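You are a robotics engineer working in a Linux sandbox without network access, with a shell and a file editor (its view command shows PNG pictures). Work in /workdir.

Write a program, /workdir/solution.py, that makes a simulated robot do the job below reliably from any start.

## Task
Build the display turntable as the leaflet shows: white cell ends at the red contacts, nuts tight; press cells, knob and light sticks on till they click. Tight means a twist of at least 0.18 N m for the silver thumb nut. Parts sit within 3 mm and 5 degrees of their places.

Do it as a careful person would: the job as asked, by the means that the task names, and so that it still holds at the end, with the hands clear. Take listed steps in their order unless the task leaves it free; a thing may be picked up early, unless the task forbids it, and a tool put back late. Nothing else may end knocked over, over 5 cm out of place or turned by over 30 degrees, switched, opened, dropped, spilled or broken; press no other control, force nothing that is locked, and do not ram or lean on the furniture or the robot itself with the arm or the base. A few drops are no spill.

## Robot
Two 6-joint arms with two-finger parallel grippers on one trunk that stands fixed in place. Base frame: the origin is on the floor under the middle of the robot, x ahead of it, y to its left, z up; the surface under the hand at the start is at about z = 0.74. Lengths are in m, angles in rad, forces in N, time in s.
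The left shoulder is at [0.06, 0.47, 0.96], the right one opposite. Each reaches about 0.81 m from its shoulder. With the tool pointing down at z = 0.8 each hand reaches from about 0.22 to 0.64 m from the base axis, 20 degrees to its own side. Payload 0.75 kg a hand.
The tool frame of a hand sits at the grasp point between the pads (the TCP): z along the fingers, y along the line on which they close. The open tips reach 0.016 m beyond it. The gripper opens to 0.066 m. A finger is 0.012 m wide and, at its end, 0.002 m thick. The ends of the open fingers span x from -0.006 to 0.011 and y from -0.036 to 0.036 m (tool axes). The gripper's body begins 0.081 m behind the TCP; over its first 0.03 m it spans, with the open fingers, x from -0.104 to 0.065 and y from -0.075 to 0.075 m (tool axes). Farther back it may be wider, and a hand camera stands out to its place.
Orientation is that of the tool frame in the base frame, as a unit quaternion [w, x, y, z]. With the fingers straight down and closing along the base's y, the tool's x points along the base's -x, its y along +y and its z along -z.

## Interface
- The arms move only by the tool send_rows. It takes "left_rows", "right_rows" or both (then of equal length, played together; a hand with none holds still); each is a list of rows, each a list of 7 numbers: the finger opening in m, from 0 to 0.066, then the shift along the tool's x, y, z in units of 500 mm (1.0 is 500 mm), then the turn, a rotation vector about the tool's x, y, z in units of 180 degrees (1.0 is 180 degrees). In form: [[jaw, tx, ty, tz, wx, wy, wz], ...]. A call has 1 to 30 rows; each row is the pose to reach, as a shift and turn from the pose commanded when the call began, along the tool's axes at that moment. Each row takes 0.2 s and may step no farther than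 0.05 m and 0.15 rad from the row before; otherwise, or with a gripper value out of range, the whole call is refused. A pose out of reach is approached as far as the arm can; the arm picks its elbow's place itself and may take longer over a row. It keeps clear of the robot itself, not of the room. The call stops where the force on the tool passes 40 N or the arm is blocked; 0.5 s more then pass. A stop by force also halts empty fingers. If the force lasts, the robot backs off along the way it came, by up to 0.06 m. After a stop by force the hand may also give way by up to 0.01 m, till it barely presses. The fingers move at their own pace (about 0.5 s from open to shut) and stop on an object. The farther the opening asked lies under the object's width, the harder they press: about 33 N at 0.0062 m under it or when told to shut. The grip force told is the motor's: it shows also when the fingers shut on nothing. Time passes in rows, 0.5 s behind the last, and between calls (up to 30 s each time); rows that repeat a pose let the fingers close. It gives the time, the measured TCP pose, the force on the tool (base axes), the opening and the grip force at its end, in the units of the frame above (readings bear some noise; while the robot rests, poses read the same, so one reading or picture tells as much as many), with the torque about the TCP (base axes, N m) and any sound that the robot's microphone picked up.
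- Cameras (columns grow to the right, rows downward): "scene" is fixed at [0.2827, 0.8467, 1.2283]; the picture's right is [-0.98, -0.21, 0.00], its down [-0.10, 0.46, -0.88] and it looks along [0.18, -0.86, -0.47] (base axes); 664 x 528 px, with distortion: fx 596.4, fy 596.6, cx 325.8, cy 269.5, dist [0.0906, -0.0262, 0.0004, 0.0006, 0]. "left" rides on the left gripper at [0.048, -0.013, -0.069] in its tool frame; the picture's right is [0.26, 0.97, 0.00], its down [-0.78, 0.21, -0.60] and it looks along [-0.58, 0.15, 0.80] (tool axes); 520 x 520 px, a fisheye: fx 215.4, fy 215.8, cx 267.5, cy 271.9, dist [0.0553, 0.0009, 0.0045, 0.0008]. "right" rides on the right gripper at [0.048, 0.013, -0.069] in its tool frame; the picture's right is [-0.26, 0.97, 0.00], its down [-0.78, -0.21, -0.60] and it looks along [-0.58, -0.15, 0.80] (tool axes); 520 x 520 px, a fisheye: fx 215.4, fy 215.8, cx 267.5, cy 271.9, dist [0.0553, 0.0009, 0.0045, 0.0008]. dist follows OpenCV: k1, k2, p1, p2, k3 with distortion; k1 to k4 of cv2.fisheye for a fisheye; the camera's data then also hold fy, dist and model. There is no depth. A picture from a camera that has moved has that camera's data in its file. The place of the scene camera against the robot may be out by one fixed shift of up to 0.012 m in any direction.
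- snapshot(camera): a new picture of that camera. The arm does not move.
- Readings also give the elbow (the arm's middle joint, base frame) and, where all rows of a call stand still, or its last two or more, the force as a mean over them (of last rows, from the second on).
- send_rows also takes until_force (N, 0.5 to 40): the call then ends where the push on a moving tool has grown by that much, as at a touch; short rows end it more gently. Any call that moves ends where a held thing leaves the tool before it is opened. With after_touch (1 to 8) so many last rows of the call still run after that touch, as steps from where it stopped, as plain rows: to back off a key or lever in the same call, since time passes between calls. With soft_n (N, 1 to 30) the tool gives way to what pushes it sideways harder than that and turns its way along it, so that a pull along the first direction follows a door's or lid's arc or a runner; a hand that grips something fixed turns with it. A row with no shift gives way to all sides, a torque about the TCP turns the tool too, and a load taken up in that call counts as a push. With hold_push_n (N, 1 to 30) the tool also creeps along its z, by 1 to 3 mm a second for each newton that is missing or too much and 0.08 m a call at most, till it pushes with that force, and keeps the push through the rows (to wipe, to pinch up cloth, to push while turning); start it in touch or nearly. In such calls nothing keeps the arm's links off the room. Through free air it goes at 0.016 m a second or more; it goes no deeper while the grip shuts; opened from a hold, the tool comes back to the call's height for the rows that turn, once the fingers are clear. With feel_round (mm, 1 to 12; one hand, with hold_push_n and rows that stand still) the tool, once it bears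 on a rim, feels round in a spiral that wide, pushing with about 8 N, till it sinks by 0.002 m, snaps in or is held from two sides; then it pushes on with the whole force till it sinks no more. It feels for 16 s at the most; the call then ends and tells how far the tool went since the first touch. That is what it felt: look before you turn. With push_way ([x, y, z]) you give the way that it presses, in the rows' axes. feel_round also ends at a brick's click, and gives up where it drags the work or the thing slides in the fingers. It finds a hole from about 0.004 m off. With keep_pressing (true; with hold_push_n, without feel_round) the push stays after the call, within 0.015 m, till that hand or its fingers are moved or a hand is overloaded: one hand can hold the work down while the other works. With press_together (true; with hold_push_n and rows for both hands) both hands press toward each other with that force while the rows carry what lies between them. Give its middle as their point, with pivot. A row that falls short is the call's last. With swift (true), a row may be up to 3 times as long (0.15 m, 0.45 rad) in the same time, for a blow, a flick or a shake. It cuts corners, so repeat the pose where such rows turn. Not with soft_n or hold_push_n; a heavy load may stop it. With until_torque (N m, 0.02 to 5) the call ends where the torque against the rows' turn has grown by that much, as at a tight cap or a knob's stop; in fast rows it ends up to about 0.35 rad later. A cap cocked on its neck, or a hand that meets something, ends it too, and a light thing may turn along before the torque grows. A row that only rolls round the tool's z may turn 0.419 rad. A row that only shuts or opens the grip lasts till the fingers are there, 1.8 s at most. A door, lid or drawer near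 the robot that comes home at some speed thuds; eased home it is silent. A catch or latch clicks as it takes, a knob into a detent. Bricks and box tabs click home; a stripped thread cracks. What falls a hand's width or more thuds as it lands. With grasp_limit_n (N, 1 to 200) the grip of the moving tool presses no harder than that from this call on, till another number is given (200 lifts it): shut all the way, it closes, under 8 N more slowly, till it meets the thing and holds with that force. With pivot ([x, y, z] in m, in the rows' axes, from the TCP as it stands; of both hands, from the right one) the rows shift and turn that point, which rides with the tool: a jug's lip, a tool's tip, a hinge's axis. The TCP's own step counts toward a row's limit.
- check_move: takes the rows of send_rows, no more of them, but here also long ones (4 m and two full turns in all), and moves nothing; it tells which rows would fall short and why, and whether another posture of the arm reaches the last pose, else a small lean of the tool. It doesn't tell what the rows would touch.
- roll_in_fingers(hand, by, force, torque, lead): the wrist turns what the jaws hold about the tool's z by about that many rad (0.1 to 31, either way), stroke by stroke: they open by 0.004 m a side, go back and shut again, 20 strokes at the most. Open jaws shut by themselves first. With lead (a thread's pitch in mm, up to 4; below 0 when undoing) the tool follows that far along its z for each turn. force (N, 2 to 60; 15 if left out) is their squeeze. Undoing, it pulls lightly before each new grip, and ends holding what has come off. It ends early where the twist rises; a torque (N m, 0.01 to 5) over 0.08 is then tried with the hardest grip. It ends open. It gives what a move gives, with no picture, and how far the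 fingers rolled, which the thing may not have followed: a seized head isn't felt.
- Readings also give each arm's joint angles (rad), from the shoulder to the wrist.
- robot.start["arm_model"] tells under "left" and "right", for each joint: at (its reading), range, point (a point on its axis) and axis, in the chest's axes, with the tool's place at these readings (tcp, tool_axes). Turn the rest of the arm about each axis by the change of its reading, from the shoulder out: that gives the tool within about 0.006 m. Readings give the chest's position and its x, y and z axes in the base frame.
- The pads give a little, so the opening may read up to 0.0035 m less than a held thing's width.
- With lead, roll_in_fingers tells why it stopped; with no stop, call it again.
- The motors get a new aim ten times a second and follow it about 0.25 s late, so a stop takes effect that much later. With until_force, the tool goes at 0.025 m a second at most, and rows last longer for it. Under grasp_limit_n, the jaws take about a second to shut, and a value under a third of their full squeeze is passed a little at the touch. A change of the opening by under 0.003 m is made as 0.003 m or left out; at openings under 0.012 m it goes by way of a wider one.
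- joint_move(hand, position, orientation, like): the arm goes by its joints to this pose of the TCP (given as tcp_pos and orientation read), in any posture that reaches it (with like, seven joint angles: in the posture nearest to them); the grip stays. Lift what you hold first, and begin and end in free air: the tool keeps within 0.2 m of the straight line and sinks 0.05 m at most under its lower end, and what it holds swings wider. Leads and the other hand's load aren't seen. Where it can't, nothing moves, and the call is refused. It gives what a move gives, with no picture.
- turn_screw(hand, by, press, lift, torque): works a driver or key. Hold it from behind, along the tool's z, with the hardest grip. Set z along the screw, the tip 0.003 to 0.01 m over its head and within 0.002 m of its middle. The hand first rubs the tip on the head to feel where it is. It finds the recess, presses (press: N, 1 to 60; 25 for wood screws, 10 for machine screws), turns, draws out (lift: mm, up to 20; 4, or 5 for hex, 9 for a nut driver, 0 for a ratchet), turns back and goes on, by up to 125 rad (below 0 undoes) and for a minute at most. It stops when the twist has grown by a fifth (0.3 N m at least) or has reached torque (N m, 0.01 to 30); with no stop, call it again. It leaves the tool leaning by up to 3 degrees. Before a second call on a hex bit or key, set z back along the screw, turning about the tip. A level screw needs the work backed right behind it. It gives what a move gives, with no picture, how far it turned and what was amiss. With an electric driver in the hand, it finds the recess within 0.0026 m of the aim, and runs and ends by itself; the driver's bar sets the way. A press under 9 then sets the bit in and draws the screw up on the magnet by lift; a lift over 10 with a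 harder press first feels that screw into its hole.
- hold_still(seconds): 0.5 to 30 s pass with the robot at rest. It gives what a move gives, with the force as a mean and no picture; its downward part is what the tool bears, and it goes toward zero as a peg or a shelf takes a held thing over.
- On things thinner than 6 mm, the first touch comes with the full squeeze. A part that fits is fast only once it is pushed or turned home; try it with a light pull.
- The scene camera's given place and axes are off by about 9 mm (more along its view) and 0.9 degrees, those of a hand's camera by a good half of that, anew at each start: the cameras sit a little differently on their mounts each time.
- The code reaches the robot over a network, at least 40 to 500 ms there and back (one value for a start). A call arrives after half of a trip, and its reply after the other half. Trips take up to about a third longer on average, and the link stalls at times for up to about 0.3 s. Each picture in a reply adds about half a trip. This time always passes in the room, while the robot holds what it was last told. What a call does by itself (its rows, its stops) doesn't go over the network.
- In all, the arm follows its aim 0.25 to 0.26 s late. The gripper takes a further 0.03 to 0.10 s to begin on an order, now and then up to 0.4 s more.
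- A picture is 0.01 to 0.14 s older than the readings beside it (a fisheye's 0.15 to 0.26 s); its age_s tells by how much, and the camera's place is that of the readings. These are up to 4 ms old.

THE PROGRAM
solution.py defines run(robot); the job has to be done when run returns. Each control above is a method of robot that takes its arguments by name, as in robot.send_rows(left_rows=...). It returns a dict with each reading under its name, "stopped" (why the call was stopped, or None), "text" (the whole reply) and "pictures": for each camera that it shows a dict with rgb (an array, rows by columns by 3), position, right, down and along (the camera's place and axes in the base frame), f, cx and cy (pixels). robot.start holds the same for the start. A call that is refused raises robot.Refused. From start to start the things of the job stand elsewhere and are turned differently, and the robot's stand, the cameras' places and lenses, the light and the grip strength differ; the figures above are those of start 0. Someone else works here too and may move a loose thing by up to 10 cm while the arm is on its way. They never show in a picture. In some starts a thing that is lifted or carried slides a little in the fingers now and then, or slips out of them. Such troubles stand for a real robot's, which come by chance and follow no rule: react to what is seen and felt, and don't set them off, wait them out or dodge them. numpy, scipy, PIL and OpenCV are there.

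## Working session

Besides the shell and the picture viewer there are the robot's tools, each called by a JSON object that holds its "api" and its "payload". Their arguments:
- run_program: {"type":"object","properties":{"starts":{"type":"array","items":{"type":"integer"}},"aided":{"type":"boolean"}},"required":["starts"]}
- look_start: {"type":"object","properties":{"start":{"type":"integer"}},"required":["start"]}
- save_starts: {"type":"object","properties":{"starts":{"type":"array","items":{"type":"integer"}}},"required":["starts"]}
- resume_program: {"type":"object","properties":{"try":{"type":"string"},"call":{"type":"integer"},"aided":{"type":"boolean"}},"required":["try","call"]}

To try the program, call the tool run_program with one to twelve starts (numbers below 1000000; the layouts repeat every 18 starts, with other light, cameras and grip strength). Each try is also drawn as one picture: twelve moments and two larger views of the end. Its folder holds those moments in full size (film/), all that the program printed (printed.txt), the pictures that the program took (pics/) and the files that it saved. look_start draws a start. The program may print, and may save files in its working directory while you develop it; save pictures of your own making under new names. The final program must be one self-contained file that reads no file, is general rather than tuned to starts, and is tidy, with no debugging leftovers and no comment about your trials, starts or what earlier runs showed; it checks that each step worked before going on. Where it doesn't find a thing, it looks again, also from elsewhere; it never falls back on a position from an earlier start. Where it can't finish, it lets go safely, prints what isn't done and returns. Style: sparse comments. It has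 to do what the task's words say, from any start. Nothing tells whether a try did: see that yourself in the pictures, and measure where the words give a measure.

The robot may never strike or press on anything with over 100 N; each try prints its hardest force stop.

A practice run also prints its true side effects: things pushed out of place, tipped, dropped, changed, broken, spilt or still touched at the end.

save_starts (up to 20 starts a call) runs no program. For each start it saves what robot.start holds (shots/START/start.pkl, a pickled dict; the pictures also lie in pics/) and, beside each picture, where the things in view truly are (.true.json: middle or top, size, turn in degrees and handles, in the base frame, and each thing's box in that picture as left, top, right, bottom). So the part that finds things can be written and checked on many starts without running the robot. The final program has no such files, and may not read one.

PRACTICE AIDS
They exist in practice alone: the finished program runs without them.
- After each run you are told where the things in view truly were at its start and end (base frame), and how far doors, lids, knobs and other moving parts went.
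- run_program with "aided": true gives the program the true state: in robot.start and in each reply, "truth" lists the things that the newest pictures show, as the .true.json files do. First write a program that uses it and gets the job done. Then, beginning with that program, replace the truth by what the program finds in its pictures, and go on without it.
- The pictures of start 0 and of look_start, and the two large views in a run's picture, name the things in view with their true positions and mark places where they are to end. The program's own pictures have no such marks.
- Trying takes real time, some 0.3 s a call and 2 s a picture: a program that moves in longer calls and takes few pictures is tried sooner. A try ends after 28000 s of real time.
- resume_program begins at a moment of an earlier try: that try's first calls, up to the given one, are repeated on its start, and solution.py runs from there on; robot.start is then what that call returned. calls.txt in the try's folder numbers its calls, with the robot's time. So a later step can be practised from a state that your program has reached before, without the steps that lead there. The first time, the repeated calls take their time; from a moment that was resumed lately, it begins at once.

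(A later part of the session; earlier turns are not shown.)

```bash
cd /workdir && cat src/a_geom.py src/b_models.py src/c_vision.py
```

```text
import cv2
import numpy as np
from scipy import fft
from scipy.optimize import least_squares
from scipy.spatial import ConvexHull
from scipy.spatial.transform import Rotation

MM = 1e-3
DEG = np.pi / 180
UP = np.array([0.0, 0.0, 1.0])


class Trouble(Exception):
    """A step that cannot be finished."""


class Stopped(Trouble):
    """A move that the robot broke off."""


# ---------------------------------------------------------------- geometry

def rot(v):
    return Rotation.from_rotvec(np.array(v, float)).as_matrix()


def rotvec(R):
    return Rotation.from_matrix(R).as_rotvec()


def rot_y(a):
    return rot([0, a, 0])


def rot_z(a):
    return rot([0, 0, a])


def pose(p=(0, 0, 0), R=None):
    T = np.eye(4)
    T[:3, 3] = p
    if R is not None:
        T[:3, :3] = R
    return T


def inv(T):
    return pose(-T[:3, :3].T @ T[:3, 3], T[:3, :3].T)


def apply(T, P):
    return np.asarray(P) @ T[:3, :3].T + T[:3, 3]


def norm(v):
    return np.linalg.norm(v, axis=-1)


def unit(v):
    return v / (norm(v)[..., None] + 1e-12)


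def wrap(a, period=2 * np.pi):
    return (a + period / 2) % period - period / 2


def yaw_of(T):
    return np.arctan2(T[1, 0], T[0, 0])


def lean_of(T):
    return np.arccos(np.clip(T[2, 2], -1, 1))


def freedom(T, shift, turn):
    """Twists (6 x 6) of one standard deviation along and about the axes of frame T."""
    R, p = T[:3, :3], T[:3, 3]
    turns = R * (np.ones(3) * turn)
    return np.block([[R * (np.ones(3) * shift), np.cross(p, turns.T).T], [np.zeros((3, 3)), turns]])


def twisted(twist, T):
    """Frame T moved by a small twist, turning about its own origin."""
    p = T[:3, 3]
    return pose(p + twist[:3] + np.cross(twist[3:], p), rot(twist[3:]) @ T[:3, :3])


# ---------------------------------------------------------------- the kit (mm)

FLOOR = np.array([0.3, 0.28, 0.26])


def box(x0, x1, y0, y1, z0, z1, colour):
    return [min(x0, x1), min(y0, y1), z0, max(x0, x1), max(y0, y1), z1, 0, *colour]


def rod(x, y, r, z0, z1, colour):
    return [x - r, y - r, z0, x + r, y + r, z1, 1, *colour]


class Body:
    """Boxes and upright cylinders."""

    def __init__(self, *pieces, shade=0.55, step=3.0):
        a = np.array(pieces, float)
        self.lo, self.hi, self.round, self.colour = a[:, :3] * MM, a[:, 3:6] * MM, a[:, 6] > 0, a[:, 7:]
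        self.shade, self.step, self.marks = shade, step * MM, None

    def cast(self, origin, rays):
        """Distance and colour of what each ray hits."""
        rays = np.where(np.abs(rays) < 1e-9, 1e-9, rays).astype(np.float32)
        lo, hi = (self.lo - origin).astype(np.float32), (self.hi - origin).astype(np.float32)
        near, far = [], []
        for k in range(3):
            a, b = lo[:, k] / rays[:, [k]], hi[:, k] / rays[:, [k]]
            near.append(np.minimum(a, b))
            far.append(np.maximum(a, b))
        enter, leave = np.maximum(near[0], near[1]), np.minimum(far[0], far[1])
        middle, radius = (lo + hi)[self.round, :2] / 2, (hi - lo)[self.round, 0] / 2
        flat = (rays[:, :2] ** 2).sum(1, keepdims=True)
        t = rays[:, :2] @ middle.T / flat
        half = t * t - ((middle ** 2).sum(1) - radius ** 2) / flat
        half = np.where(half > 0, np.sqrt(np.abs(half)), -1)
        enter[:, self.round], leave[:, self.round] = t - half, t + half
        first = np.maximum(enter, near[2])
        first[(first > np.minimum(leave, far[2])) | (first < 0)] = 9
        hit = np.arange(len(rays)), first.argmin(1)
        return first[hit], self.colour[hit[1]] * np.where(near[2][hit] > enter[hit], 1, self.shade)[:, None]

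    def distance(self, points):
        """Roughly how far the nearest of the points is from the body."""
        offset, half = points[:, None] - (self.lo + self.hi) / 2, (self.hi - self.lo) / 2
        gap = np.abs(offset) - half
        flat = np.where(self.round, norm(offset[..., :2]) - half[:, 0], gap[..., :2].max(-1))
        return np.maximum(flat, gap[..., 2]).min()

    def corners(self):
        lo, hi = self.lo.min(0), self.hi.max(0)
        return np.array([(x, y, z) for x in (lo[0], hi[0]) for y in (lo[1], hi[1]) for z in (lo[2], hi[2])])

    def ticks(self, length):
        n = int(np.clip(length / self.step, 1, 12 + length / self.step / 2))
        return (np.arange(n) + 0.5) / n

    def fixed_marks(self):
        marks = []
        for i, size in enumerate(self.hi - self.lo):
            levels = (0, 1) if size[2] > 0.5 * MM else (1,)
            if self.round[i]:
                for a in self.ticks(max(np.pi * size[0], 14 * self.step)) * 2 * np.pi:
                    c, s = np.cos(a), np.sin(a)
                    marks += [[i, 0.5 + c / 2, 0.5 + s / 2, z, -s, c, 0] for z in levels]
                continue
            for t in self.ticks(size[0]):
                marks += [[i, t, y, z, 1, 0, 0] for y in (0, 1) for z in levels]
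            for t in self.ticks(size[1]):
                marks += [[i, x, t, z, 0, 1, 0] for x in (0, 1) for z in levels]
            for t in self.ticks(size[2]) if size[2] > 4 * MM else ():
                marks += [[i, x, y, t, 0, 0, 1] for x in (0, 1) for y in (0, 1)]
        return marks

    def outline(self, eye):
        """Points and tangents of all edges, and of the cylinders' silhouettes as seen from eye."""
        if self.marks is None:
            self.marks = np.array(self.fixed_marks())
        size, marks = self.hi - self.lo, [self.marks]
        for i in np.flatnonzero(self.round & (size[:, 2] > 2 * MM)):
            to_eye = (eye - self.lo[i] - size[i] / 2)[:2]
            spread = np.arccos(min(size[i, 0] / 2 / norm(to_eye), 1))
            for a in np.arctan2(to_eye[1], to_eye[0]) + np.array([-spread, spread]):
                marks.append([[i, 0.5 + np.cos(a) / 2, 0.5 + np.sin(a) / 2, t, 0, 0, 1] for t in self.ticks(size[i, 2])])
        marks = np.vstack(marks)
        i = marks[:, 0].astype(int)
        return self.lo[i] + size[i] * marks[:, 1:4], marks[:, 4:], marks


WOOD, PLY, PLATE, STEEL = (0.8, 0.72, 0.56), (0.8, 0.62, 0.38), (0.4, 0.43, 0.47), (0.48, 0.48, 0.48)
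BLACK, WHITE, RED, HOLE = (0.1, 0.1, 0.1), (0.9, 0.9, 0.86), (0.65, 0.12, 0.1), (0.12, 0.09, 0.06)
YELLOW, TEAL, BLUE, GREEN = (0.8, 0.65, 0.12), (0.1, 0.45, 0.42), (0.15, 0.3, 0.7), (0.2, 0.55, 0.25)
ORANGE, CREAM, SILVER = (0.9, 0.45, 0.14), (0.8, 0.77, 0.62), (0.65, 0.64, 0.6)
GREY, SLATE, GLOSS = (0.42, 0.42, 0.41), (0.33, 0.42, 0.5), (0.2, 0.2, 0.2)

SIDES = (-1, 1)
POSTS = [(90 * i, 68 * j) for i in SIDES for j in SIDES]
PINS = {'orange': (0, 0), 'blue': (22.5, 39), 'green': (58.4, 42.8)}
CRADLE, BEDS = (67.25, -4.3), [(-68, 22), (-68, -22)]
POCKETS, PEGS, SHAFT, SLOT = [(44, 0), (0, 44), (-44, 0), (0, -44)], [(-88, 0), (88, 0)], (40, -70), (0, 74.5)


def frame(x, y, a, b, wall, z0, z1, colour=BLACK):
    return [piece for k in SIDES for piece in (box(x + k * a, x + k * (a + wall), y - b - wall, y + b + wall, z0, z1, colour),
                                               box(x - a, x + a, y + k * b, y + k * (b + wall), z0, z1, colour))]


def tray(colour):
    return Body(box(-163.7, 163.7, -128.7, 128.7, 0, 4, colour), *frame(0, 0, 163.7, 128.7, 2.6, 0, 11.5, colour), shade=0.7, step=5)


def cradle(x, y):
    ends = [box(x - 17.6, x + 17.6, y + 30 * j, y + 32.6 * j, 5, 12.5, BLACK) for j in SIDES]
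    return ends + [box(x + 15 * i, x + 17.6 * i, y + 12.4 * j, y + 30 * j, 5, 12.5, BLACK) for i in SIDES for j in SIDES]


def cell_holder(x, y):
    contacts = [box(x + 26.1 * i, x + 29.6 * i, y - 7.5, y + 7.5, 5, 26.8, RED if i > 0 else BLACK) for i in SIDES]
    clips = [box(x + 16.3 * i, x + 21.8 * i, y + 13.45 * j, y + 16 * j, 5, 22, BLACK) for i in SIDES for j in SIDES]
    return [box(x - 22, x + 22, y - 7, y + 7, 5, 9.2, BLACK), *contacts, *clips]


def idler(radius, colour):
    return Body(rod(0, 0, radius, 0, 7, colour), rod(0, 0, 7.9, 7, 19.8, colour), rod(0, 0, 3.25, 19.8, 19.85, BLACK), step=2)


TABLE = Body(box(-2000, 2000, -2000, 2000, -20, 0, WOOD))
LEFT_TRAY, RIGHT_TRAY = tray(SLATE), tray(GREY)
BASE = Body(box(-105, 105, -85, 85, 0, 5, PLATE), box(-35, 35, -79, -65, 5, 5.2, WHITE),
            *[rod(*at, *size, STEEL) for at in POSTS for size in ((6.9, 5, 45), (2.85, 45, 59))],
            *[rod(*at, *size, STEEL) for at in PINS.values() for size in ((5.9, 5, 23), (2.85, 23, 39))],
            *cradle(*CRADLE), *cell_holder(*BEDS[0]), *cell_holder(*BEDS[1]))
DECK = Body(box(-105, 105, -85, 85, 0, 5, PLY), rod(0, 0, 14.9, 5, 15.7, BLACK), *frame(*SLOT, 56.2, 2.7, 2.85, 5, 14.5),
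            *[rod(*at, 3.6, 5, 5.05, HOLE) for at in POSTS],
            *[piece for x, y in POCKETS for piece in frame(x, y, *((8.7, 7.45) if x else (7.45, 8.7)), 2.85, 5, 9.5)],
            *[rod(*at, *size) for at in PEGS for size in ((8.8, 5, 8.1, BLACK), (3.55, 8.1, 15.3, STEEL))],
            rod(*SHAFT, 7, 5, 7.8, STEEL), rod(*SHAFT, 2.6, 7.8, 17.6, STEEL))
MOTOR = Body(box(-29, 29, -13.9, 13.9, 0, 15, YELLOW), box(-24.4, 2.3, -10.3, 10.3, 15, 15.1, WHITE),
             rod(20.5, 0, 7.9, 15, 24.8, WHITE), step=2)
CELL = Body(rod(0, 0, 12.5, -24.7, 10.5, TEAL), rod(0, 0, 13.1, 10.5, 24.2, WHITE), shade=0.9, step=2)
ORANGE_GEAR = Body(rod(0, 0, 30.1, 0, 7, ORANGE), rod(0, 0, 7.9, 7, 45, ORANGE), step=2)
BLUE_GEAR, GREEN_GEAR = idler(15.4, BLUE), idler(21.4, GREEN)
NUT = Body(rod(0, 0, 12.2, 15.8, 16, SILVER), rod(0, 0, 3, 16, 16.05, BLACK), step=2)
WHEEL = Body(rod(0, 0, 6.85, -7.6, 7.6, RED), shade=1, step=1.5)
KNOB = Body(rod(0, 0, 9.95, 0, 15.8, GLOSS), shade=0.5, step=2)
PLATTER = Body(rod(0, 0, 62.8, 0, 6, WHITE), rod(0, 0, 21.7, 6, 23.7, WHITE), rod(0, 0, 19.6, 23.7, 24, GLOSS))
STICK = Body(rod(0, 0, 8, 0, 20.6, BLACK), rod(0, 0, 8, 20.6, 59.8, CREAM), rod(0, 0, 8.2, 59.8, 62.7, GLOSS), shade=0.8, step=2)
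BACKDROP = Body(box(-54.9, 54.9, -1.95, 1.95, 0, 99.7, GREEN))


# ---------------------------------------------------------------- vision

CHROMA = np.array([[0.33, 0.34, 0.33], [0.9, -0.9, 0.0], [0.4, 0.4, -0.8]], np.float32)


class Lens:
    def __init__(self, picture):
        self.f = np.array([picture['f'], picture['fy']])
        self.c = np.array([picture['cx'], picture['cy']])
        self.k = np.array(picture['dist'], float)
        self.angles = np.linspace(0, 1.6, 400)
        self.radii = self.radius(self.angles)

    def radius(self, t):
        k, s = self.k, t * t
        return t * (1 + s * (k[0] + s * (k[1] + s * (k[2] + s * k[3]))))

    def project(self, X):
        r = norm(X[..., :2]) + 1e-12
        return X[..., :2] * (self.radius(np.arctan2(r, X[..., 2])) / r)[..., None] * self.f + self.c

    def rays(self, uv):
        xy = (np.asarray(uv, float) - self.c) / self.f
        t = np.interp(norm(xy), self.radii, self.angles)
        return np.concatenate([unit(xy) * np.sin(t)[..., None], np.cos(t)[..., None]], -1)

    def flow(self, X, twists):
        """Pixel motion (n x 2 x k) of the points X under each twist."""
        step = twists[:3].T + np.cross(twists[3:].T, X[:, None])
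        return (self.project(X[:, None] + 1e-3 * step) - self.project(X)[:, None]).transpose(0, 2, 1) * 1e3


def sample(image, uv):
    grid = uv.reshape(len(uv), -1, 2).astype(np.float32)
    out = cv2.remap(image, grid[..., 0], grid[..., 1], cv2.INTER_LINEAR, borderMode=cv2.BORDER_REPLICATE)
    return out.reshape(uv.shape[:-1] + image.shape[2:])


class Edges:
    """Points on a body's outline with their picture normals and the colour step expected across them."""

    def __init__(self, points, normals, steps):
        self.points, self.normals, self.steps = points, normals, steps

    def __len__(self):
        return len(self.points)

    def only(self, keep):
        return Edges(self.points[keep], self.normals[keep], self.steps[keep])


class View:
    """One picture of a hand camera. Poses handed to it are in the camera's frame."""

    def __init__(self, picture, blockers=()):
        self.rgb = picture['rgb'].astype(np.float32)
        self.lens = Lens(picture)
        self.blockers = blockers
        self.image = cv2.GaussianBlur(self.rgb, (0, 0), 0.6) @ CHROMA.T
        self.level = cv2.GaussianBlur(self.image[..., 0], (0, 0), 3) + 8
        self.slopes = {}

    def clear(self, rays):
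        """Which rays lie inside the image circle and pass the fingers."""
        uv = self.lens.project(rays)
        ok = (rays[..., 2] > 0.43) & (uv > 4).all(-1) & (uv < np.array(self.rgb.shape[1::-1]) - 5).all(-1)
        for planes in self.blockers:
            slope = rays @ planes[:, :3].T
            t = -planes[:, 3] / np.where(np.abs(slope) < 1e-9, 1e-9, slope)
            enter, leave = np.where(slope < 0, t, 0).max(-1), np.where(slope >= 0, t, 9).min(-1)
            ok &= enter >= leave
        return ok

    def colours(self, rays, scene):
        depth, colour = np.full(len(rays), 9.0), np.tile(FLOOR, (len(rays), 1))
        for body, T in scene:
            d, c = body.cast(inv(T)[:3, 3], rays @ T[:3, :3])
            colour[d < depth] = c[d < depth]
            depth = np.minimum(d, depth)
        return depth, colour

    def edges(self, body, T, others=()):
        P, tangent = body.outline(inv(T)[:3, 3])[:2]
        X = apply(T, P)
        uv = self.lens.project(X)
        along = self.lens.project(apply(T, P + 1e-4 * tangent)) - uv
        normals = unit(along[:, ::-1] * [1, -1])
        index = np.flatnonzero(self.clear(unit(X)) & (norm(along) * norm(X) > 0.005))
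        scene = [(body, T), *others]
        depth, _ = self.colours(unit(X[index]), scene)
        index = index[depth > norm(X[index]) - 0.4 * MM]
        rays = self.lens.rays(uv[index, None] + normals[index, None] * np.array([-2.0, -0.5, 0.5, 2.0])[:, None])
        colour = self.colours(rays.reshape(-1, 3), scene)[1].reshape(-1, 4, 3) @ CHROMA.T
        steps = (colour[:, 2] - colour[:, 1]) / (colour[:, 1:3, 0].mean(1, keepdims=True) + 0.05)
        muddle = norm(colour[:, 0] - colour[:, 1]) + norm(colour[:, 3] - colour[:, 2])
        good = (norm(steps) > 0.15) & (muddle < 0.5 * norm(colour[:, 2] - colour[:, 1]))
        found = Edges(P[index], normals[index], steps).only(good)
        found.index = index[good]
        return found

    def search(self, edges, T, twists):
        """Coarse search: the multiple of the twists that lays most edge points on picture edges."""
        rng = np.random.default_rng(len(edges))
        edges = edges.only(rng.permutation(len(edges))[:260])
        X = apply(T, edges.points)
        uv, flow = self.lens.project(X), self.lens.flow(X, twists)
        axes = np.linalg.svd(flow.reshape(-1, flow.shape[2]), full_matrices=False)[2][:6].T
        flow = flow @ axes
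        reach = np.sqrt((flow ** 2).sum(1).mean(0))
        mean, spread = np.zeros(len(reach)), np.eye(len(reach)) * 1.3
        for blur in (4, 4, 2.5, 2.5, 1.5, 1.5):
            if blur > 0.8 * reach.max():
                continue
            z = mean + rng.standard_normal((700, len(reach))) @ spread.T
            at = uv[:, None] + (flow @ z.T).transpose(0, 2, 1)
            slope = sum(np.einsum('nhc,nc->nh', sample(g, at), unit(edges.steps)) * edges.normals[:, [i]]
                        for i, g in enumerate(self.gradient(blur)))
            match = np.clip(slope / (0.3 * np.minimum(norm(edges.steps), 1))[:, None], -0.2, 1).mean(0)
            best = z[np.argsort(0.002 * (z ** 2).sum(1) - match)[:30]]
            mean = best[:8].mean(0)
            floor = np.diag(np.minimum(0.4 * blur / (reach + 1e-9), 1) ** 2)
            spread = np.linalg.cholesky(np.cov(best.T).reshape(floor.shape) * 0.7 + floor)
        return axes @ mean

    def gradient(self, blur):
        if blur not in self.slopes:
            soft = cv2.GaussianBlur(self.image, (0, 0), blur)
            level = cv2.GaussianBlur(self.level, (0, 0), blur)[..., None]
            self.slopes[blur] = [np.gradient(soft, axis=a) * (2.5 * np.hypot(blur, 1)) / level for a in (1, 0)]
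        return self.slopes[blur]

    def offsets(self, edges, uv, reach):
        """Distance along each normal to the best picture edge, and how clear that edge is (0 to 1)."""
        s = np.arange(-reach - 1.5, reach + 1.6, 0.5)
        line = uv[:, None] + edges.normals[:, None] * s[:, None]
        side = (edges.normals[:, ::-1] * [1, -1])[:, None]
        profile = sum(sample(self.image, line + k * side) for k in (-1, 0, 1)) / 3
        profile = np.einsum('nsc,nc->ns', profile, unit(edges.steps)) / sample(self.level, uv)[:, None]
        slope, s = profile[:, 4:] - profile[:, :-4], s[2:-2]
        slope = slope / (0.35 * np.minimum(norm(edges.steps), 1))[:, None]
        low, mid, high = slope[:, :-2], slope[:, 1:-1], slope[:, 2:]
        peak = np.where((mid >= low) & (mid > high), np.clip(mid, 0, 1.5), 0)
        pick = np.arange(len(uv)), (peak * np.exp(-0.5 * (s[1:-1] / reach) ** 2)).argmax(1)
        fine = 0.25 * (low - high)[pick] / np.minimum((low - 2 * mid + high)[pick], -1e-6)
        return s[1:-1][pick[1]] + np.clip(fine, -0.5, 0.5), np.clip(peak[pick] * 1.5 - 0.4, 0, 1)

    def fit(self, outline, T, twists):
        """Moves T within the twists until outline(T) lies on the picture's edges."""
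        start, z, miss = T, np.zeros(twists.shape[1]), Fit(T, 0.0, 0, twists)
        edges = outline(T)
        if len(edges) < 12:
            return miss
        if np.median(norm(norm(self.lens.flow(apply(T, edges.points), twists)))) > 2.5:
            z = self.search(edges, T, twists)
        for k, reach in enumerate((4, 3, 2, 2, 1.5, 1.5)):
            T = twisted(twists @ z, start)
            if k in (0, 3):
                edges = outline(T)
                if len(edges) < 12:
                    return miss
            X = apply(T, edges.points)
            gap, clear = self.offsets(edges, self.lens.project(X), reach)
            J = np.einsum('na,nak->nk', edges.normals, self.lens.flow(X, twists))
            dz = np.zeros_like(z)
            for scale in (0.6, 0.4, 0.3):
                weight = clear / (1 + ((gap - J @ dz) / (scale * reach)) ** 2) ** 2 * min(2.0, 400 / len(edges))
                H = J.T @ (J * weight[:, None]) + np.eye(len(z))
                dz = np.linalg.solve(H, J.T @ (weight * gap) - z)
            z = z + dz
        score = np.mean(clear * (np.abs(gap - J @ dz) < 0.9))
        return Fit(twisted(twists @ z, start), score, len(edges), twists @ np.linalg.cholesky(np.linalg.inv(H)))

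    def fit_body(self, body, T, twists, others=()):
        return self.fit(lambda at: self.edges(body, at, others), T, twists)


class Fit:
    """A fitted pose, the share of its edge points that were seen, their number and its remaining doubt."""

    def __init__(self, T, score, count, doubt):
        self.T, self.score, self.count, self.doubt = T, score, count, doubt

    def doubt_at(self, point):
        return np.linalg.norm(self.doubt[:3].T + np.cross(self.doubt[3:].T, point))
```

```bash
cd /workdir && cat src/d_hand.py src/e_kin.py src/f_arm.py src/g_hand.py
```

```text
# ---------------------------------------------------------------- the hand in its own camera

# Corners of a finger in mm: along the tool's x, outward from the pad, along the tool's z.
TIP_NEAR, TIP_FAR, ROOT_FAR, KNUCKLE = (8.1, 0.72, 18), (-1.9, 0.29, 17), (-27.7, 7.25, -56.5), (20, 27.4, -42.5)
FINGER_WEDGE = [TIP_NEAR, TIP_FAR, ROOT_FAR, KNUCKLE, (23, 6, -55), (-24, 27.4, -41), (-28, 28, -80), (23, 6, -80)]
FINGER_HEEL = [(x, 27 + 13 * np.cos(a), -44 + 13 * np.sin(a)) for x in (-24, 22) for a in np.arange(-1, 2.1, 0.5)]
FINGER_HEEL += [(x, y, -85) for x in (-28, 23) for y in (8, 36)]


def nominal_mount(sign):
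    axes = [[0.2562 * sign, 0.9666, 0], [-0.7757, 0.2056 * sign, -0.5967], [-0.5768, 0.1528 * sign, 0.8025]]
    return pose([0.048, -0.013 * sign, -0.069], rot(rotvec(np.array(axes).T)))


def finger_points(corners, jaw, side):
    return (np.array(corners) * MM + [0, jaw / 2, 0]) * [1, side, 1]


def finger_blockers(mount, jaw):
    hulls = [ConvexHull(apply(inv(mount), finger_points(part, jaw, side))).equations
             for part in (FINGER_WEDGE, FINGER_HEEL) for side in (-1, 1)]
    return [np.unique(h.round(5), axis=0) - [0, 0, 0, 0.9 * MM] for h in hulls]


def finger_edges(lens, jaw, T):
    points, normals = [], []
    for side in (-1, 1):
        near, far, root, knuckle = finger_points([TIP_NEAR, TIP_FAR, ROOT_FAR, KNUCKLE], jaw, side)
        for a, b, t, out in ((near, far, np.linspace(0.2, 0.8, 10), -1), (far, root, np.linspace(0.05, 0.7, 25), -1),
                             (near, knuckle, np.linspace(0.06, 0.45, 20), 1)):
            P = a + np.outer(t, b - a)
            along = lens.project(apply(T, P + 1e-3 * (b - a))) - lens.project(apply(T, P))
            points.append(P)
            normals.append(unit(along[:, ::-1] * [1, -1]) * side * out)
    return Edges(np.vstack(points), np.vstack(normals), np.tile([0.9, 0, 0], (110, 1)))


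def measure_mount(view, sign, jaw):
    """The camera's true pose in the tool frame, from the outline of the open fingers."""
    doubt = freedom(np.eye(4), np.array([3.5, 3.5, 6]) * MM, 0.35 * DEG)
    found = view.fit(lambda T: finger_edges(view.lens, jaw, T), inv(nominal_mount(sign)), doubt)
    return inv(found.T), found.score


# ---------------------------------------------------------------- arm kinematics

UPPER_ARM = np.array([0.0595, 0.0, 0.3])
FOREARM, HAND = 0.3, 0.2
JOINT_LOW = np.array([-3.0, -1.75, 0.3, -3.0, -1.8, -3.0])
JOINT_HIGH = np.array([3.0, 1.2, 3.05, 3.0, 2.15, 3.0])
TOOL_DOWN = np.diag([-1.0, 1.0, -1.0])


def shoulder(sign):
    return np.array([0.06, 0.47 * sign, 0.96])


def forward(sign, q):
    """Tool pose and Jacobian (shift, then turn) for six joint angles."""
    R, p, axes, points = np.eye(3), shoulder(sign), [], []
    spin, bend = -sign * UP, np.array([0.0, 1.0, 0.0])
    links = ((spin, 0 * UP), (bend, UPPER_ARM), (bend, FOREARM * UP), (spin, 0 * UP), (bend, HAND * UP), (spin, 0 * UP))
    for angle, (axis, link) in zip(q, links):
        axes.append(R @ axis)
        points.append(p)
        R = R @ rot(axis * angle)
        p = p + R @ link
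    return pose(p, R), np.vstack([np.cross(axes, p - np.array(points)).T, np.array(axes).T])


def inverse(sign, T):
    """Joint angles for a tool pose, or None where it is out of reach."""
    w = T[:3, 3] - HAND * T[:3, 2] - shoulder(sign)
    upper = norm(UPPER_ARM)
    cosine = (w @ w - upper ** 2 - FOREARM ** 2) / (2 * upper * FOREARM)
    if abs(cosine) > 1:
        return None
    bend, crank, heading = np.arccos(cosine), np.arctan2(UPPER_ARM[0], UPPER_ARM[2]), np.arctan2(w[1], w[0])
    lift = np.arctan2(norm(w[:2]), w[2]) - np.arctan2(FOREARM * np.sin(bend), upper + FOREARM * cosine)
    M = (rot_z(heading) @ rot_y(lift + bend)).T @ T[:3, :3]
    return np.array([-sign * heading, lift - crank, bend + crank, -sign * np.arctan2(M[1, 2], M[0, 2]),
                     np.arccos(np.clip(M[2, 2], -1, 1)), -sign * np.arctan2(M[2, 1], -M[2, 0])])


# ---------------------------------------------------------------- arm control

OPEN = 0.066
STIFFNESS = np.array([80.0, 260, 200, 125, 125, 10])
HAIR = np.array([2.5, 3, 3, 0.5, 0.5, 3]) * 1e-3
DRAG = np.array([7, 9, 8]) * 1e-3
WINDUP = np.array([4, 5, 5, 6, 7, 12]) * 1e-3


class Arm:
    """A joint only follows once its aim leads it by its play, so every move is planned in joint space."""

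    def __init__(self, robot, side):
        self.robot, self.side, self.sign = robot, side, 1 if side == 'left' else -1
        self.offset, self.jaw, self.heard, self.lost = np.zeros(6), OPEN, '', True
        self.read(robot.start)
        self.aim, self.home = self.q, self.aimed(np.array([0.3, 0.4 * self.sign, 0.95]))

    def read(self, reply):
        def get(name):
            return np.array(reply[f'{self.side}_{name}'])

        q = get('joint angles')[[0, 1, 3, 4, 5, 6]]
        T, J = forward(self.sign, q)
        R = Rotation.from_quat(np.roll(get('orientation'), -1)).as_matrix()
        weight = np.repeat([15, 0.7], 3)
        J, miss = J * weight[:, None], np.r_[get('tcp_pos') - T[:3, 3], rotvec(R @ T[:3, :3].T)] * weight
        self.q = q + np.linalg.solve(J.T @ J + np.eye(6), J.T @ miss)
        self.width, self.force, self.torque = float(get('grip_width')), get('wrist_force'), get('wrist_torque')
        self.heard += str(reply.get('heard', ''))

    @property
    def tool(self):
        return forward(self.sign, self.q + self.offset)[0]

    def joints(self, T):
        q = inverse(self.sign, T)
        if q is None or q[2] < JOINT_LOW[2]:
            raise Trouble(f'the {self.side} hand cannot reach {T[:3, 3].round(3)}')
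        return q - self.offset

    def aimed(self, p, tilt=0.0, spin=0.0):
        """Tool pose at p, the fingers leaning away from the shoulder by tilt."""
        d = p - shoulder(self.sign)
        return pose(p, rot_z(np.arctan2(d[1], d[0])) @ rot_y(-tilt) @ TOOL_DOWN @ rot_z(spin))

    def jump(self, q):
        """A move to an absolute pose, after which the commanded pose is known."""
        T = forward(self.sign, q)[0]
        orientation = np.roll(Rotation.from_matrix(T[:3, :3]).as_quat(), 1)
        self.read(self.robot.joint_move(hand=self.side, position=T[:3, 3].tolist(), orientation=orientation.tolist(),
                                        like=np.insert(q, 2, 0).tolist()))
        self.aim, self.lost = q, False

    def rows(self, aims):
        back = inv(forward(self.sign, self.aim)[0])
        steps = [back @ forward(self.sign, q)[0] for q in aims]
        return [[float(self.jaw), *(S[:3, 3] / 0.5).tolist(), *(rotvec(S[:3, :3]) / np.pi).tolist()] for S in steps]

    def send(self, aims, **options):
        play({self: aims}, **options)

    def set_jaw(self, jaw, **options):
        self.jaw = min(jaw, OPEN)
        self.send([self.aim] * 2, **options)

    def ramp(self, a, b, step):
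        d = forward(self.sign, (a + b) / 2)[1] @ (b - a)
        n = int(max(norm(d[:3]) / step, norm(d[3:]) / 0.12, np.abs(b - a).max() / 0.12)) + 1
        return list(np.linspace(a, b, n + 1)[1:])

    def friction(self, q):
        """Sag and play of each joint."""
        reach = norm((forward(self.sign, q)[0][:3, 3] - shoulder(self.sign))[:2])
        return np.array([0, -42 * reach, -10, 0, -1, 0]) * 1e-3, np.array([4.2, 25 * reach, 8, 1.2, 2.5, 5]) * 1e-3

    def load(self):
        """Where each aim stands within its joint's play (-1 to 1, a little more against an obstacle)."""
        sag, play = self.friction(self.q)
        return np.clip(self.aim - self.q - sag, -play - WINDUP, play + WINDUP) / play

    def leads(self, goals):
        """For each of the joint angles in goals, the aims at the start and at the end of the way there."""
        q, load = self.q, self.load()
        for goal in goals:
            load = np.where(goal > q, np.maximum(load, 0.8), np.where(goal < q, np.minimum(load, -0.8), load))
            yield [at + sag + play * load for at in (q, goal) for sag, play in [self.friction(at)]]
            q = goal

    def plan(self, goals, step=0.04):
        aims = [self.aim]
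        for start, end in self.leads(goals):
            if np.abs(start - aims[-1]).max() > 6e-3:
                aims += self.ramp(aims[-1], start, 0.04)
            aims += self.ramp(aims[-1], end, step)
        return aims[1:]

    def follow(self, goals, step=0.04):
        self.send(self.plan(goals, step))

    def path(self, a, b):
        turn, shift = rotvec(b[:3, :3] @ a[:3, :3].T), b[:3, 3] - a[:3, 3]
        shares = np.linspace(0, 1, int(norm(shift) / 0.015) + 2)[1:]
        return [self.joints(pose(a[:3, 3] + t * shift, rot(t * turn) @ a[:3, :3])) for t in shares]

    def line(self, T, step=0.015):
        self.follow(self.path(self.tool, T), step)

    def nudge(self, T, step=0.004):
        """A short move that leaves alone the joints which would have to turn back by a hair."""
        move = self.joints(T) - self.q
        idle = (np.abs(move) < HAIR) & (self.load() * np.sign(move) < 0.6)
        J = forward(self.sign, self.q)[1] * np.array([1, 1, 0.2, 0.02, 0.02, 0.05])[:, None]
        free = J[:, ~idle]
        move[~idle] += np.linalg.solve(free.T @ free + 1e-4 * np.eye(free.shape[1]), free.T @ J[:, idle] @ move[idle])
        self.follow([self.q + np.where(idle, 0, move)], step)

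    def miss(self, T):
        return self.tool[:3, 3] - T[:3, 3]

    def settle(self, T, tolerance, tries=4):
        for _ in range(tries):
            miss = self.miss(T)
            if norm(miss[:2]) < tolerance and abs(miss[2]) < 2.5 * tolerance:
                break
            self.nudge(T)

    def bearing(self, force):
        """The aim that presses straight down with this force."""
        sag, play = self.friction(self.q)
        J = forward(self.sign, self.q)[1]
        return self.q + sag + play * np.array([0, 1, 1, 0, 0, 0]) - force * J[2] / STIFFNESS

    def bear(self, force):
        self.send(self.ramp(self.aim, self.bearing(force), 0.008) + [self.bearing(force)])

    def rub(self, offsets, force=3.0):
        """Slides the tool through these offsets (x, y, turn) by waist and wrist alone, bearing lightly."""
        J, start = forward(self.sign, self.q)[1][[0, 1, 5]][:, [0, 4, 5]], self.bearing(force)
        aims, last = [self.aim], np.zeros(3)
        for move in np.linalg.solve(J, np.transpose(offsets)).T:
            aim = start.copy()
            aim[[0, 4, 5]] += move + np.clip(3 * (move - last), -DRAG, DRAG)
            aims += self.ramp(aims[-1], aim, 0.0035)
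            last = move
        self.send(aims[1:])

    def slack(self):
        return self.q + self.friction(self.q)[0]

    def relax(self):
        self.send(self.ramp(self.aim, self.slack(), 0.04))

    def roll(self, angle, aim):
        """Turns the last joint to this angle while the others keep this aim."""
        angles = np.linspace(self.aim[5], angle, int(abs(angle - self.aim[5]) / 0.4) + 2)
        self.send([np.r_[aim[:5], a] for a in angles])

    def raised(self, T, height):
        """T lifted to this height, and drawn toward the shoulder as far as it takes to reach it."""
        T = pose([*T[:2, 3], max(T[2, 3], height)], T[:3, :3])
        inward = unit((shoulder(self.sign) - T[:3, 3]) * [1, 1, 0])
        while norm(T[:3, 3] - HAND * T[:3, 2] - shoulder(self.sign)) > 0.598:
            T[:3, 3] += 0.002 * inward
        return T

    def route(self, T, height):
        """Joint angles on the way up to this height, across and down to T."""
        start = self.tool
        here, there = self.raised(start, height), self.raised(T, height)
        a, b = self.joints(here), self.joints(there)
        count = int(max(norm(there[:3, 3] - here[:3, 3]) / 0.1, np.abs(b - a).max() / 0.5)) + 2
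        across = [pose(here[:3, 3] + t * (there - here)[:3, 3], forward(self.sign, a + t * (b - a) + self.offset)[0][:3, :3])
                  for t in np.linspace(0, 1, count)[1:-1]]
        return ([a] * int(here[2, 3] > start[2, 3] + 0.004) + [self.joints(self.raised(at, 0)) for at in across] + [b]
                + [self.joints(T)] * int(there[2, 3] > T[2, 3] + 0.002))


def play(plans, **options):
    """Sends each arm through its aims, all at once."""
    count = max(len(aims) for aims in plans.values())
    for first in range(0, count, 30):
        chunk = {arm: [aims[min(i, len(aims) - 1)] for i in range(first, min(first + 30, count))] for arm, aims in plans.items()}
        reply = next(iter(plans)).robot.send_rows(**{f'{arm.side}_rows': arm.rows(aims) for arm, aims in chunk.items()}, **options)
        for arm, aims in chunk.items():
            arm.read(reply)
            arm.aim, arm.lost = (arm.slack(), True) if reply['stopped'] else (aims[-1], arm.lost)
        if reply['stopped']:
            raise Stopped(reply['stopped'])


def set_jaws(openings, wait=True):
    for arm, jaw in openings.items():
        arm.jaw = jaw
    if wait:
        play({arm: [arm.aim] * 2 for arm in openings})


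# ---------------------------------------------------------------- an arm with its camera

TABLE_Z = 0.74
TABLE_TOP = pose([0, 0, TABLE_Z])
TIP = np.array([3, 0, 17]) * MM


class Hand(Arm):
    def __init__(self, robot, side):
        super().__init__(robot, side)
        self.mount = self.first_mount = measure_mount(View(robot.start['pictures'][side]), self.sign, self.width)[0]

    def look(self):
        self.read(self.robot.hold_still(seconds=0.5))
        view = View(self.robot.snapshot(camera=self.side)['pictures'][self.side], finger_blockers(self.mount, self.width))
        view.hand, view.q = self, self.q
        return view

    def camera(self, q):
        return forward(self.sign, q + self.offset)[0] @ self.mount


def locate(view, body, T, shift, turn, others=()):
    """Fits a body near pose T; shift and turn are the doubts along and about the vertical-based axes."""
    camera = view.hand.camera(view.q)
    back = inv(camera)
    scene = [(other, back @ at) for other, at in ((TABLE, TABLE_TOP), *others)]
    doubt = freedom(back @ pose(T[:3, 3]), np.array(shift) * MM, np.array(turn) * DEG)
    found = view.fit_body(body, back @ T, doubt, scene)
    found.seen, found.T = found.T, camera @ found.T
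    return found


def on_table(x, y, yaw):
    return pose([x, y, TABLE_Z], rot_z(yaw))


def calibrate(hands, sights):
    """Joint offsets and camera mounts from views of the base; each is a hand, its joint angles and the pose seen."""
    doubt = np.tile(np.r_[25, 7, 7, 45, 30, 35, 0.3, 0.3, 0.7, 5, 5, 5] * 1e-3, 2)

    def adopt(x):
        for hand, v in zip(hands, (x[:24] * doubt).reshape(2, 12)):
            hand.offset = v[:6]
            hand.mount = pose(TIP + v[6:9], rot(v[9:])) @ pose(-TIP) @ hand.first_mount

    def misses(x):
        adopt(x)
        out = [x[:24]]
        for hand, q, seen in sights:
            D = inv(on_table(*x[24:])) @ hand.camera(q) @ seen
            out += [D[:3, 3] / (0.4 * MM), rotvec(D[:3, :3]) / (0.2 * DEG)]
        return np.concatenate(out)

    T = sights[0][0].camera(sights[0][1]) @ sights[0][2]
    best = least_squares(misses, np.r_[np.zeros(24), T[:2, 3], yaw_of(T)], loss='soft_l1', f_scale=3, x_scale='jac', xtol=1e-4)
    adopt(best.x)
    return on_table(*best.x[24:]), np.sqrt(np.mean(best.fun[24:] ** 2))
```

```bash
cd /workdir && cat src/g_spot.py src/h_parts.py src/i_rig.py
```

```text
# ---------------------------------------------------------------- finding things

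TONES = np.array([[0.33, 0.34, 0.33], [1.5, -1.5, 0.0], [0.6, 0.6, -1.2]], np.float32)


def tones(rgb):
    """Logarithmic brightness and colour, in which light and colour cast are mere offsets."""
    return np.log(np.asarray(rgb, np.float32) + 0.08) @ TONES.T


def lattice(centre, count, step, z):
    ticks = np.arange(-count, count + 1) * step
    return np.stack(np.broadcast_arrays(centre[0] + ticks[:, None], centre[1] + ticks, z), -1)


def open_pixels(view, known):
    """Where the picture shows neither the fingers nor one of the known bodies."""
    height, width = view.rgb.shape[:2]
    rays = view.lens.rays(np.stack(np.meshgrid(np.arange(0.5, width, 2), np.arange(0.5, height, 2)), -1).reshape(-1, 2))
    free, back = view.clear(rays), inv(view.hand.camera(view.q))
    for body, T in known:
        corners = unit(apply(back @ T, body.corners()))
        middle = unit(corners.mean(0))
        near = np.flatnonzero(free & (rays @ middle > (corners @ middle).min()))
        free[near] = body.cast(inv(back @ T)[:3, 3], rays[near] @ (back @ T)[:3, :3])[0] == 9
    free = cv2.erode(free.reshape(height // 2, width // 2).astype(np.float32), np.ones((3, 3)))
    return cv2.resize(free, (width, height))


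def spectra(values, weight, shape):
    layers = np.dstack([np.ones(weight.shape), (values ** 2).sum(-1), values]) * weight[..., None]
    return fft.rfft2(layers.transpose(2, 0, 1).astype(np.float32), shape)


def likeness(image, pattern, window, shape, places):
    """How well the pattern matches at each place (1 at best), over the part of its window that is in sight."""
    a, b = image, spectra(pattern, window, shape).conj()
    products = np.array([a[0] * b[0], a[1] * b[0] + a[0] * b[1], (a[2:] * b[2:]).sum(0), *(a[2:] * b[0]), *(a[0] * b[2:])])
    count, squares, shared, *sums = fft.irfft2(products, shape)[:, :places, :places]
    count, sums = np.maximum(count, 1), np.array(sums)
    spread = squares - (sums ** 2).sum(0) / count
    shared = shared - (sums[:3] * sums[3:]).sum(0) / count
    return 2 * shared / (spread + 0.01 * count) * np.clip(3 * count / window.sum() - 0.6, 0, 1)


def spot(view, body, rests, grounds, centre, reach, known=()):
    """Likely poses of a body within reach of centre, best first, each with its likeness.

    rests are its possible poses over the origin, grounds the colours that it may lie on."""
    camera, free = view.hand.camera(view.q), open_pixels(view, known)
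    eye, corners = camera[:3, 3], apply(rests[0], body.corners())
    z, rise, radius = corners[:, 2].mean(), np.ptp(corners[:, 2]) / 2, norm(corners[:, :2]).max()
    step = max(radius / 16, rise / 12, 1.2 * MM)
    blur = max(0.4 * step * view.lens.f[0] / norm(np.r_[centre[:2], z] - eye), 0.5)
    picture = tones(cv2.GaussianBlur(view.rgb, (0, 0), blur) * (0.75 / np.percentile(view.rgb, 92)))
    tiles = int(reach * rise / (2.2 * step * (eye[2] - z))) + 1
    half, found = int(reach / tiles / step) + 1, []
    for i, j in np.ndindex(tiles, tiles):
        middle = np.r_[centre[:2] + (2 * np.array([i, j]) + 1 - tiles) * reach / tiles, 0]
        slant = norm((middle - eye)[:2]) / (eye[2] - z)
        size = int((radius + rise * min(slant, 2)) / step) + 4
        uv = view.lens.project(apply(inv(camera), lattice(middle, half + size, step, z)))
        seen = sample(free, uv)
        if slant > 2 or seen.mean() < 0.1:
            continue
        shape, scores = [fft.next_fast_len(len(uv), True)] * 2, []
        image, rays = spectra(sample(picture, uv), seen, shape), unit(lattice(middle, size, step, z) - eye)
        for rest in rests:
            T = pose(middle) @ rest
            depth, colour = body.cast(apply(inv(T), eye), rays.reshape(-1, 3) @ T[:3, :3])
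            inside = (depth < 9).reshape(rays.shape[:2])
            window = cv2.dilate(inside.astype(np.uint8), cv2.getStructuringElement(cv2.MORPH_ELLIPSE, (9, 9)))
            patterns = [cv2.GaussianBlur(np.where(inside[..., None], colour.reshape(rays.shape), ground), (0, 0), 0.7) for ground in grounds]
            scores.append(np.max([likeness(image, tones(pattern), window, shape, 2 * half + 1) for pattern in patterns], 0))
        best, which = np.max(scores, 0), np.argmax(scores, 0)
        for a, b in np.argwhere((best > 0.25) & (best >= cv2.dilate(best, np.ones((7, 7))))):
            found.append((best[a, b], pose(middle + np.array([a - half, b - half, 0]) * step) @ rests[which[a, b]]))
    return distinct(found, radius)


def evidence(view, body, T, others):
    """How much better the picture is explained with the body at T than without it (1 at best)."""
    back = inv(view.hand.camera(view.q))
    corners = view.lens.project(apply(back @ T, body.corners()))
    step = max(np.ptp(corners, axis=0).max() / 44, 1)
    uv = np.stack(np.meshgrid(*map(np.arange, corners.min(0) - 5 * step, corners.max(0) + 5 * step, (step, step))), -1)
    rays = view.lens.rays(uv).reshape(-1, 3)
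    behind, without = view.colours(rays, [(other, back @ at) for other, at in ((TABLE, TABLE_TOP), *others)])
    depth, colour = view.colours(rays, [(body, back @ T)])
    inside, clear = (depth < behind).reshape(uv.shape[:2]), view.clear(rays).reshape(uv.shape[:2])
    if (inside & clear).sum() < 20:
        return 0.0
    window = clear & (cv2.dilate(inside.astype(np.uint8), np.ones((7, 7))) > 0)
    seen = sample(cv2.GaussianBlur(view.rgb, (0, 0), 0.7 * step), uv) * (0.75 / np.percentile(view.rgb, 92))
    models = np.where(inside.reshape(-1, 1), colour, without), without
    present, absent = [(tones(seen) - tones(cv2.GaussianBlur(model.reshape(seen.shape), (0, 0), 1.0)))[window].var(0).sum() for model in models]
    return 1 - (present + 0.002) / (absent + 0.002)


def distinct(found, spacing):
    kept = []
    for score, T in sorted(found, key=lambda item: -item[0]):
        if all(norm((T - other)[:2, 3]) > spacing for _, other in kept):
            kept.append((score, T))
    return kept


def headings(T, period, step):
    """T turned about the vertical in steps over period degrees."""
    return [pose(R=rot_z(a * DEG)) @ T for a in range(0, period, step)]


def table_edge(view, y, known):
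    """Where the bright table begins, along the line at y."""
    points = lattice((0.3, y), 80, 2 * MM, TABLE_Z)[:, 60:100]
    uv = view.lens.project(apply(inv(view.hand.camera(view.q)), points))
    seen = sample(open_pixels(view, known), uv)
    level = (sample(view.rgb, uv).mean(-1) * seen).sum(1) / (seen.sum(1) + 1e-6)
    rise = np.where(np.minimum(seen.mean(1)[6:], seen.mean(1)[:-6]) > 0.3, level[6:] - level[:-6], 0)
    return points[rise.argmax() + 3, 0, 0] if rise.max() > 0.3 * level[rise.argmax() + 6] else None


# ---------------------------------------------------------------- parts and grips

PINCH = np.array([2, 0, 10]) * MM
FINGER_RINGS = [(16, -3, 9, 2.5), (11, -5, 10, 5), (6, -7, 11, 7), (0, -9, 12, 9), (-7, -12, 13, 12), (-14, -14, 15, 15),
                (-22, -17, 17, 19), (-32, -21, 19, 28), (-44, -25, 22, 39), (-58, -28, 23, 39)]
PALM = [(x, y, -81) for x in np.linspace(-104, 65, 14) for y in np.linspace(-75, 75, 11)]
PALM += [(x, y, -62) for x in (40, 52, 64) for y in (-26, -13, 0, 13, 26)]
LYING = pose(R=rot_y(np.pi / 2))


def gripper_points(jaw):
    fingers = [(x, side * (jaw / MM / 2 + y), z) for z, x0, x1, thick in FINGER_RINGS
               for x in np.linspace(x0, x1, 3 if z > -10 else 5) for y in (thick / 3, thick) for side in SIDES]
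    return np.array(fingers + PALM) * MM


def grip(x, y, floor, heading=0, tilt=0):
    """Tool pose that pinches at (x, y) with the fingertips at the height floor (mm, degrees)."""
    R = rot_z(heading * DEG) @ rot_y(-tilt * DEG) @ TOOL_DOWN
    drop = 7 * np.cos(tilt * DEG) + max(6 * np.sin(tilt * DEG), -4 * np.sin(tilt * DEG))
    return pose(np.array([x, y, floor + drop]) * MM - R @ PINCH, R)


def turns(*degrees):
    return [pose(R=rot_z(a * DEG)) for a in degrees]


def lifted(T, height):
    return pose(T[:3, 3] + height * UP, T[:3, :3])


def resting(height, period=1, step=1, lay=np.eye(4)):
    """The poses in which a thing may lie this high (mm) over the table."""
    return headings(lifted(TABLE_TOP, height * MM) @ lay, period, step)


class Part:
    """A kind of part. Its grips are tool poses in its frame, its twins the turns that leave it as it is.

    It meets its seat entry mm above it, and can be seated about leeway mm beyond an upright hand's reach."""

    def __init__(self, name, side, body, rests, width=0, grips=(), twins=(), entry=0, leeway=0, click=False):
        self.name, self.side, self.body, self.rests, self.width = name, side, body, rests, width * MM
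        self.grips, self.twins, self.entry, self.leeway, self.click = grips, twins, entry * MM, leeway * MM, click


ROUND, ROLLS, TILTS = turns(*range(0, 360, 15)), turns(0, -8, 8, -16, 16), range(0, 40, 4)
BOTH_WAYS = [(heading, tilt) for heading in (0, 180) for tilt in (0, 6, 12, 18, 24, -6, -12)]


def upright(floor):
    return [grip(0, 0, floor, 0, tilt) for tilt in TILTS]


def lying(floor):
    return [inv(LYING) @ grip(0, 0, floor, 90 + way, tilt) for way, tilt in BOTH_WAYS]


# Large things come first, as each is looked for in what the earlier ones leave of a picture.
PARTS = {
    'deck': Part('deck', 'left', DECK, resting(15, 360, 10), 30,
                 [grip(0, 0, 6.5, h, t) for h in range(0, 360, 15) for t in (0, 6, 12)], turns(0), 25, 40),
    'backdrop': Part('backdrop', 'left', BACKDROP, resting(4, 180, 15), 4,
                     [grip(x, 0, 85, *way) for x in (0, -25, 25) for way in BOTH_WAYS], turns(0, 180), 9.5, 50),
    'left tray': Part('left tray', 'left', LEFT_TRAY, resting(0, 180, 6)),
    'nut': Part('thumb nut', 'left', NUT, resting(4), 25, [grip(0, 0, 4) @ pose([PINCH[0], 0, 0])], ROUND, 9, 12),
    'wheel': Part('wheel', 'left', WHEEL, resting(11, 180, 30, LYING), 16, lying(-1), ROLLS, 4.5, 60),
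    'stick': Part('light stick', 'left', STICK, resting(4), 16, upright(40), ROUND, 7.2, 60, True),
    'platter': Part('platter', 'right', PLATTER, resting(14), 43, upright(8.5), ROUND, 6.5, 100),
    'orange': Part('orange gear', 'right', ORANGE_GEAR, resting(4), 16, upright(24), ROUND, 17, 100),
    'right tray': Part('right tray', 'right', RIGHT_TRAY, resting(0, 180, 6)),
    'motor': Part('motor', 'right', MOTOR, resting(4, 360, 20), 28, [grip(-2, 0, 3.5, *way) for way in BOTH_WAYS], turns(0), 7.5, 40),
    'blue': Part('blue gear', 'right', BLUE_GEAR, resting(4), 16, upright(9), ROUND, 17, 100),
    'green': Part('green gear', 'right', GREEN_GEAR, resting(4), 16, upright(9), ROUND, 17, 100),
    'cell': Part('cell', 'right', CELL, resting(17, 360, 20, LYING), 49, lying(4.5), ROLLS, 17.6, 40, True),
    'knob': Part('knob', 'right', KNOB, resting(4), 20, upright(3), ROUND, 9.8, 60, True),
}


def span(hand, T):
    return norm((T[:3, 3] - shoulder(hand.sign))[:2])


def strain(hand, T, rise):
    """How awkward it is for the arm to stand at T and to rise from there; infinite if it cannot."""
    low, high = inverse(hand.sign, T), inverse(hand.sign, lifted(T, rise))
    if low is None or high is None or min(low[2], high[2]) < 0.4:
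        return np.inf
    if np.any(low < JOINT_LOW + 0.12) or np.any(low > JOINT_HIGH - 0.12):
        return np.inf
    lean = np.arccos(min(-T[2, 2], 1))
    return (lean / 0.4) ** 2 + (low[5] / 2.8) ** 2 + (max(0.95 - min(low[2], high[2]), 0) / 0.35) ** 2


def crowding(T, points, scene):
    points = apply(T, points)
    room = min([points[:, 2].min() - TABLE_Z] + [body.distance(apply(inv(at), points)) for body, at in scene
                                                 if norm(at[:3, 3] - T[:3, 3]) < 0.26])
    return np.inf if room < 0.5 * MM else (max(6 * MM - room, 0) / (3 * MM)) ** 2


def best_twin(hand, part, T, hold, scene, rise, jaw):
    """Cost and pose of the twin of T that the hand takes best with this hold."""
    points, best = gripper_points(jaw), (np.inf, None)
    options = [(strain(hand, T @ twin @ hold, rise), T @ twin) for twin in part.twins]
    for cost, twin in sorted(options, key=lambda option: option[0]):
        if cost < best[0]:
            cost += crowding(twin @ hold, points, scene)
            best = min(best, (cost, twin), key=lambda option: option[0])
    return best


# ---------------------------------------------------------------- the turntable

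DECK_SEAT = pose([0, 0, 45 * MM])


def seat(x, y, z, yaw=0.0, lay=np.eye(4)):
    return pose(np.array([x, y, z]) * MM, rot_z(yaw)) @ lay


STEPS = [('motor', seat(*CRADLE, 5, np.pi / 2)), *[('cell', seat(*at, 22, 0, LYING)) for at in BEDS],
         *[(gear, seat(*at, 24)) for gear, at in PINS.items()], ('deck', DECK_SEAT),
         *[('nut', seat(*at, 50)) for at in POSTS],
         *[('wheel', seat(x, y, 57, np.arctan2(y, x), LYING)) for x, y in POCKETS],
         ('knob', seat(*SHAFT, 52.8)), ('platter', seat(0, 0, 64)), *[('stick', seat(*at, 53.1)) for at in PEGS],
         ('backdrop', seat(*SLOT, 50))]


class Rig:
    """The base and what has been built on it."""

    def __init__(self):
        self.T, self.built = None, []

    def count(self, kind):
        return sum(name == kind for name, _ in self.built)

    def scene(self):
        return [] if self.T is None else [(BASE, self.T)] + [(PARTS[name].body, self.T @ at) for name, at in self.built]

    def face(self):
        return (DECK, DECK_SEAT) if self.count('deck') else (BASE, np.eye(4))

    def fit(self, view, T, shift, turn, others=()):
        body, at = self.face()
        rest = [(other, T @ inv(self.T) @ place) for other, place in self.scene() if other is not body]
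        found = locate(view, body, T @ at, shift, turn, [*rest, *others])
        found.T = found.T @ inv(at)
        return found

    def see(self, view, shift=3.0, turn=1.5, others=()):
        """Refits the pose from a view; tells whether that worked."""
        found = self.fit(view, on_table(*self.T[:2, 3], yaw_of(self.T)), [shift, shift, 0.8], [0.4, 0.4, turn], others)
        if found.score > 0.45:
            self.T = found.T
        return found.score > 0.45

    def search(self, view, centre, reach):
        """The best fit anywhere within reach of centre, or None."""
        body, at = self.face()
        guesses = spot(view, body, headings(TABLE_TOP @ at, 360, 10), [WOOD], centre, reach)[:2]
        fits = [self.fit(view, T @ inv(at) @ twin, 8, [3, 3, 5]) for _, T in guesses for twin in turns(0, 180)]
        return max((found for found in fits if found.score > 0.45), key=lambda found: found.score, default=None)
```

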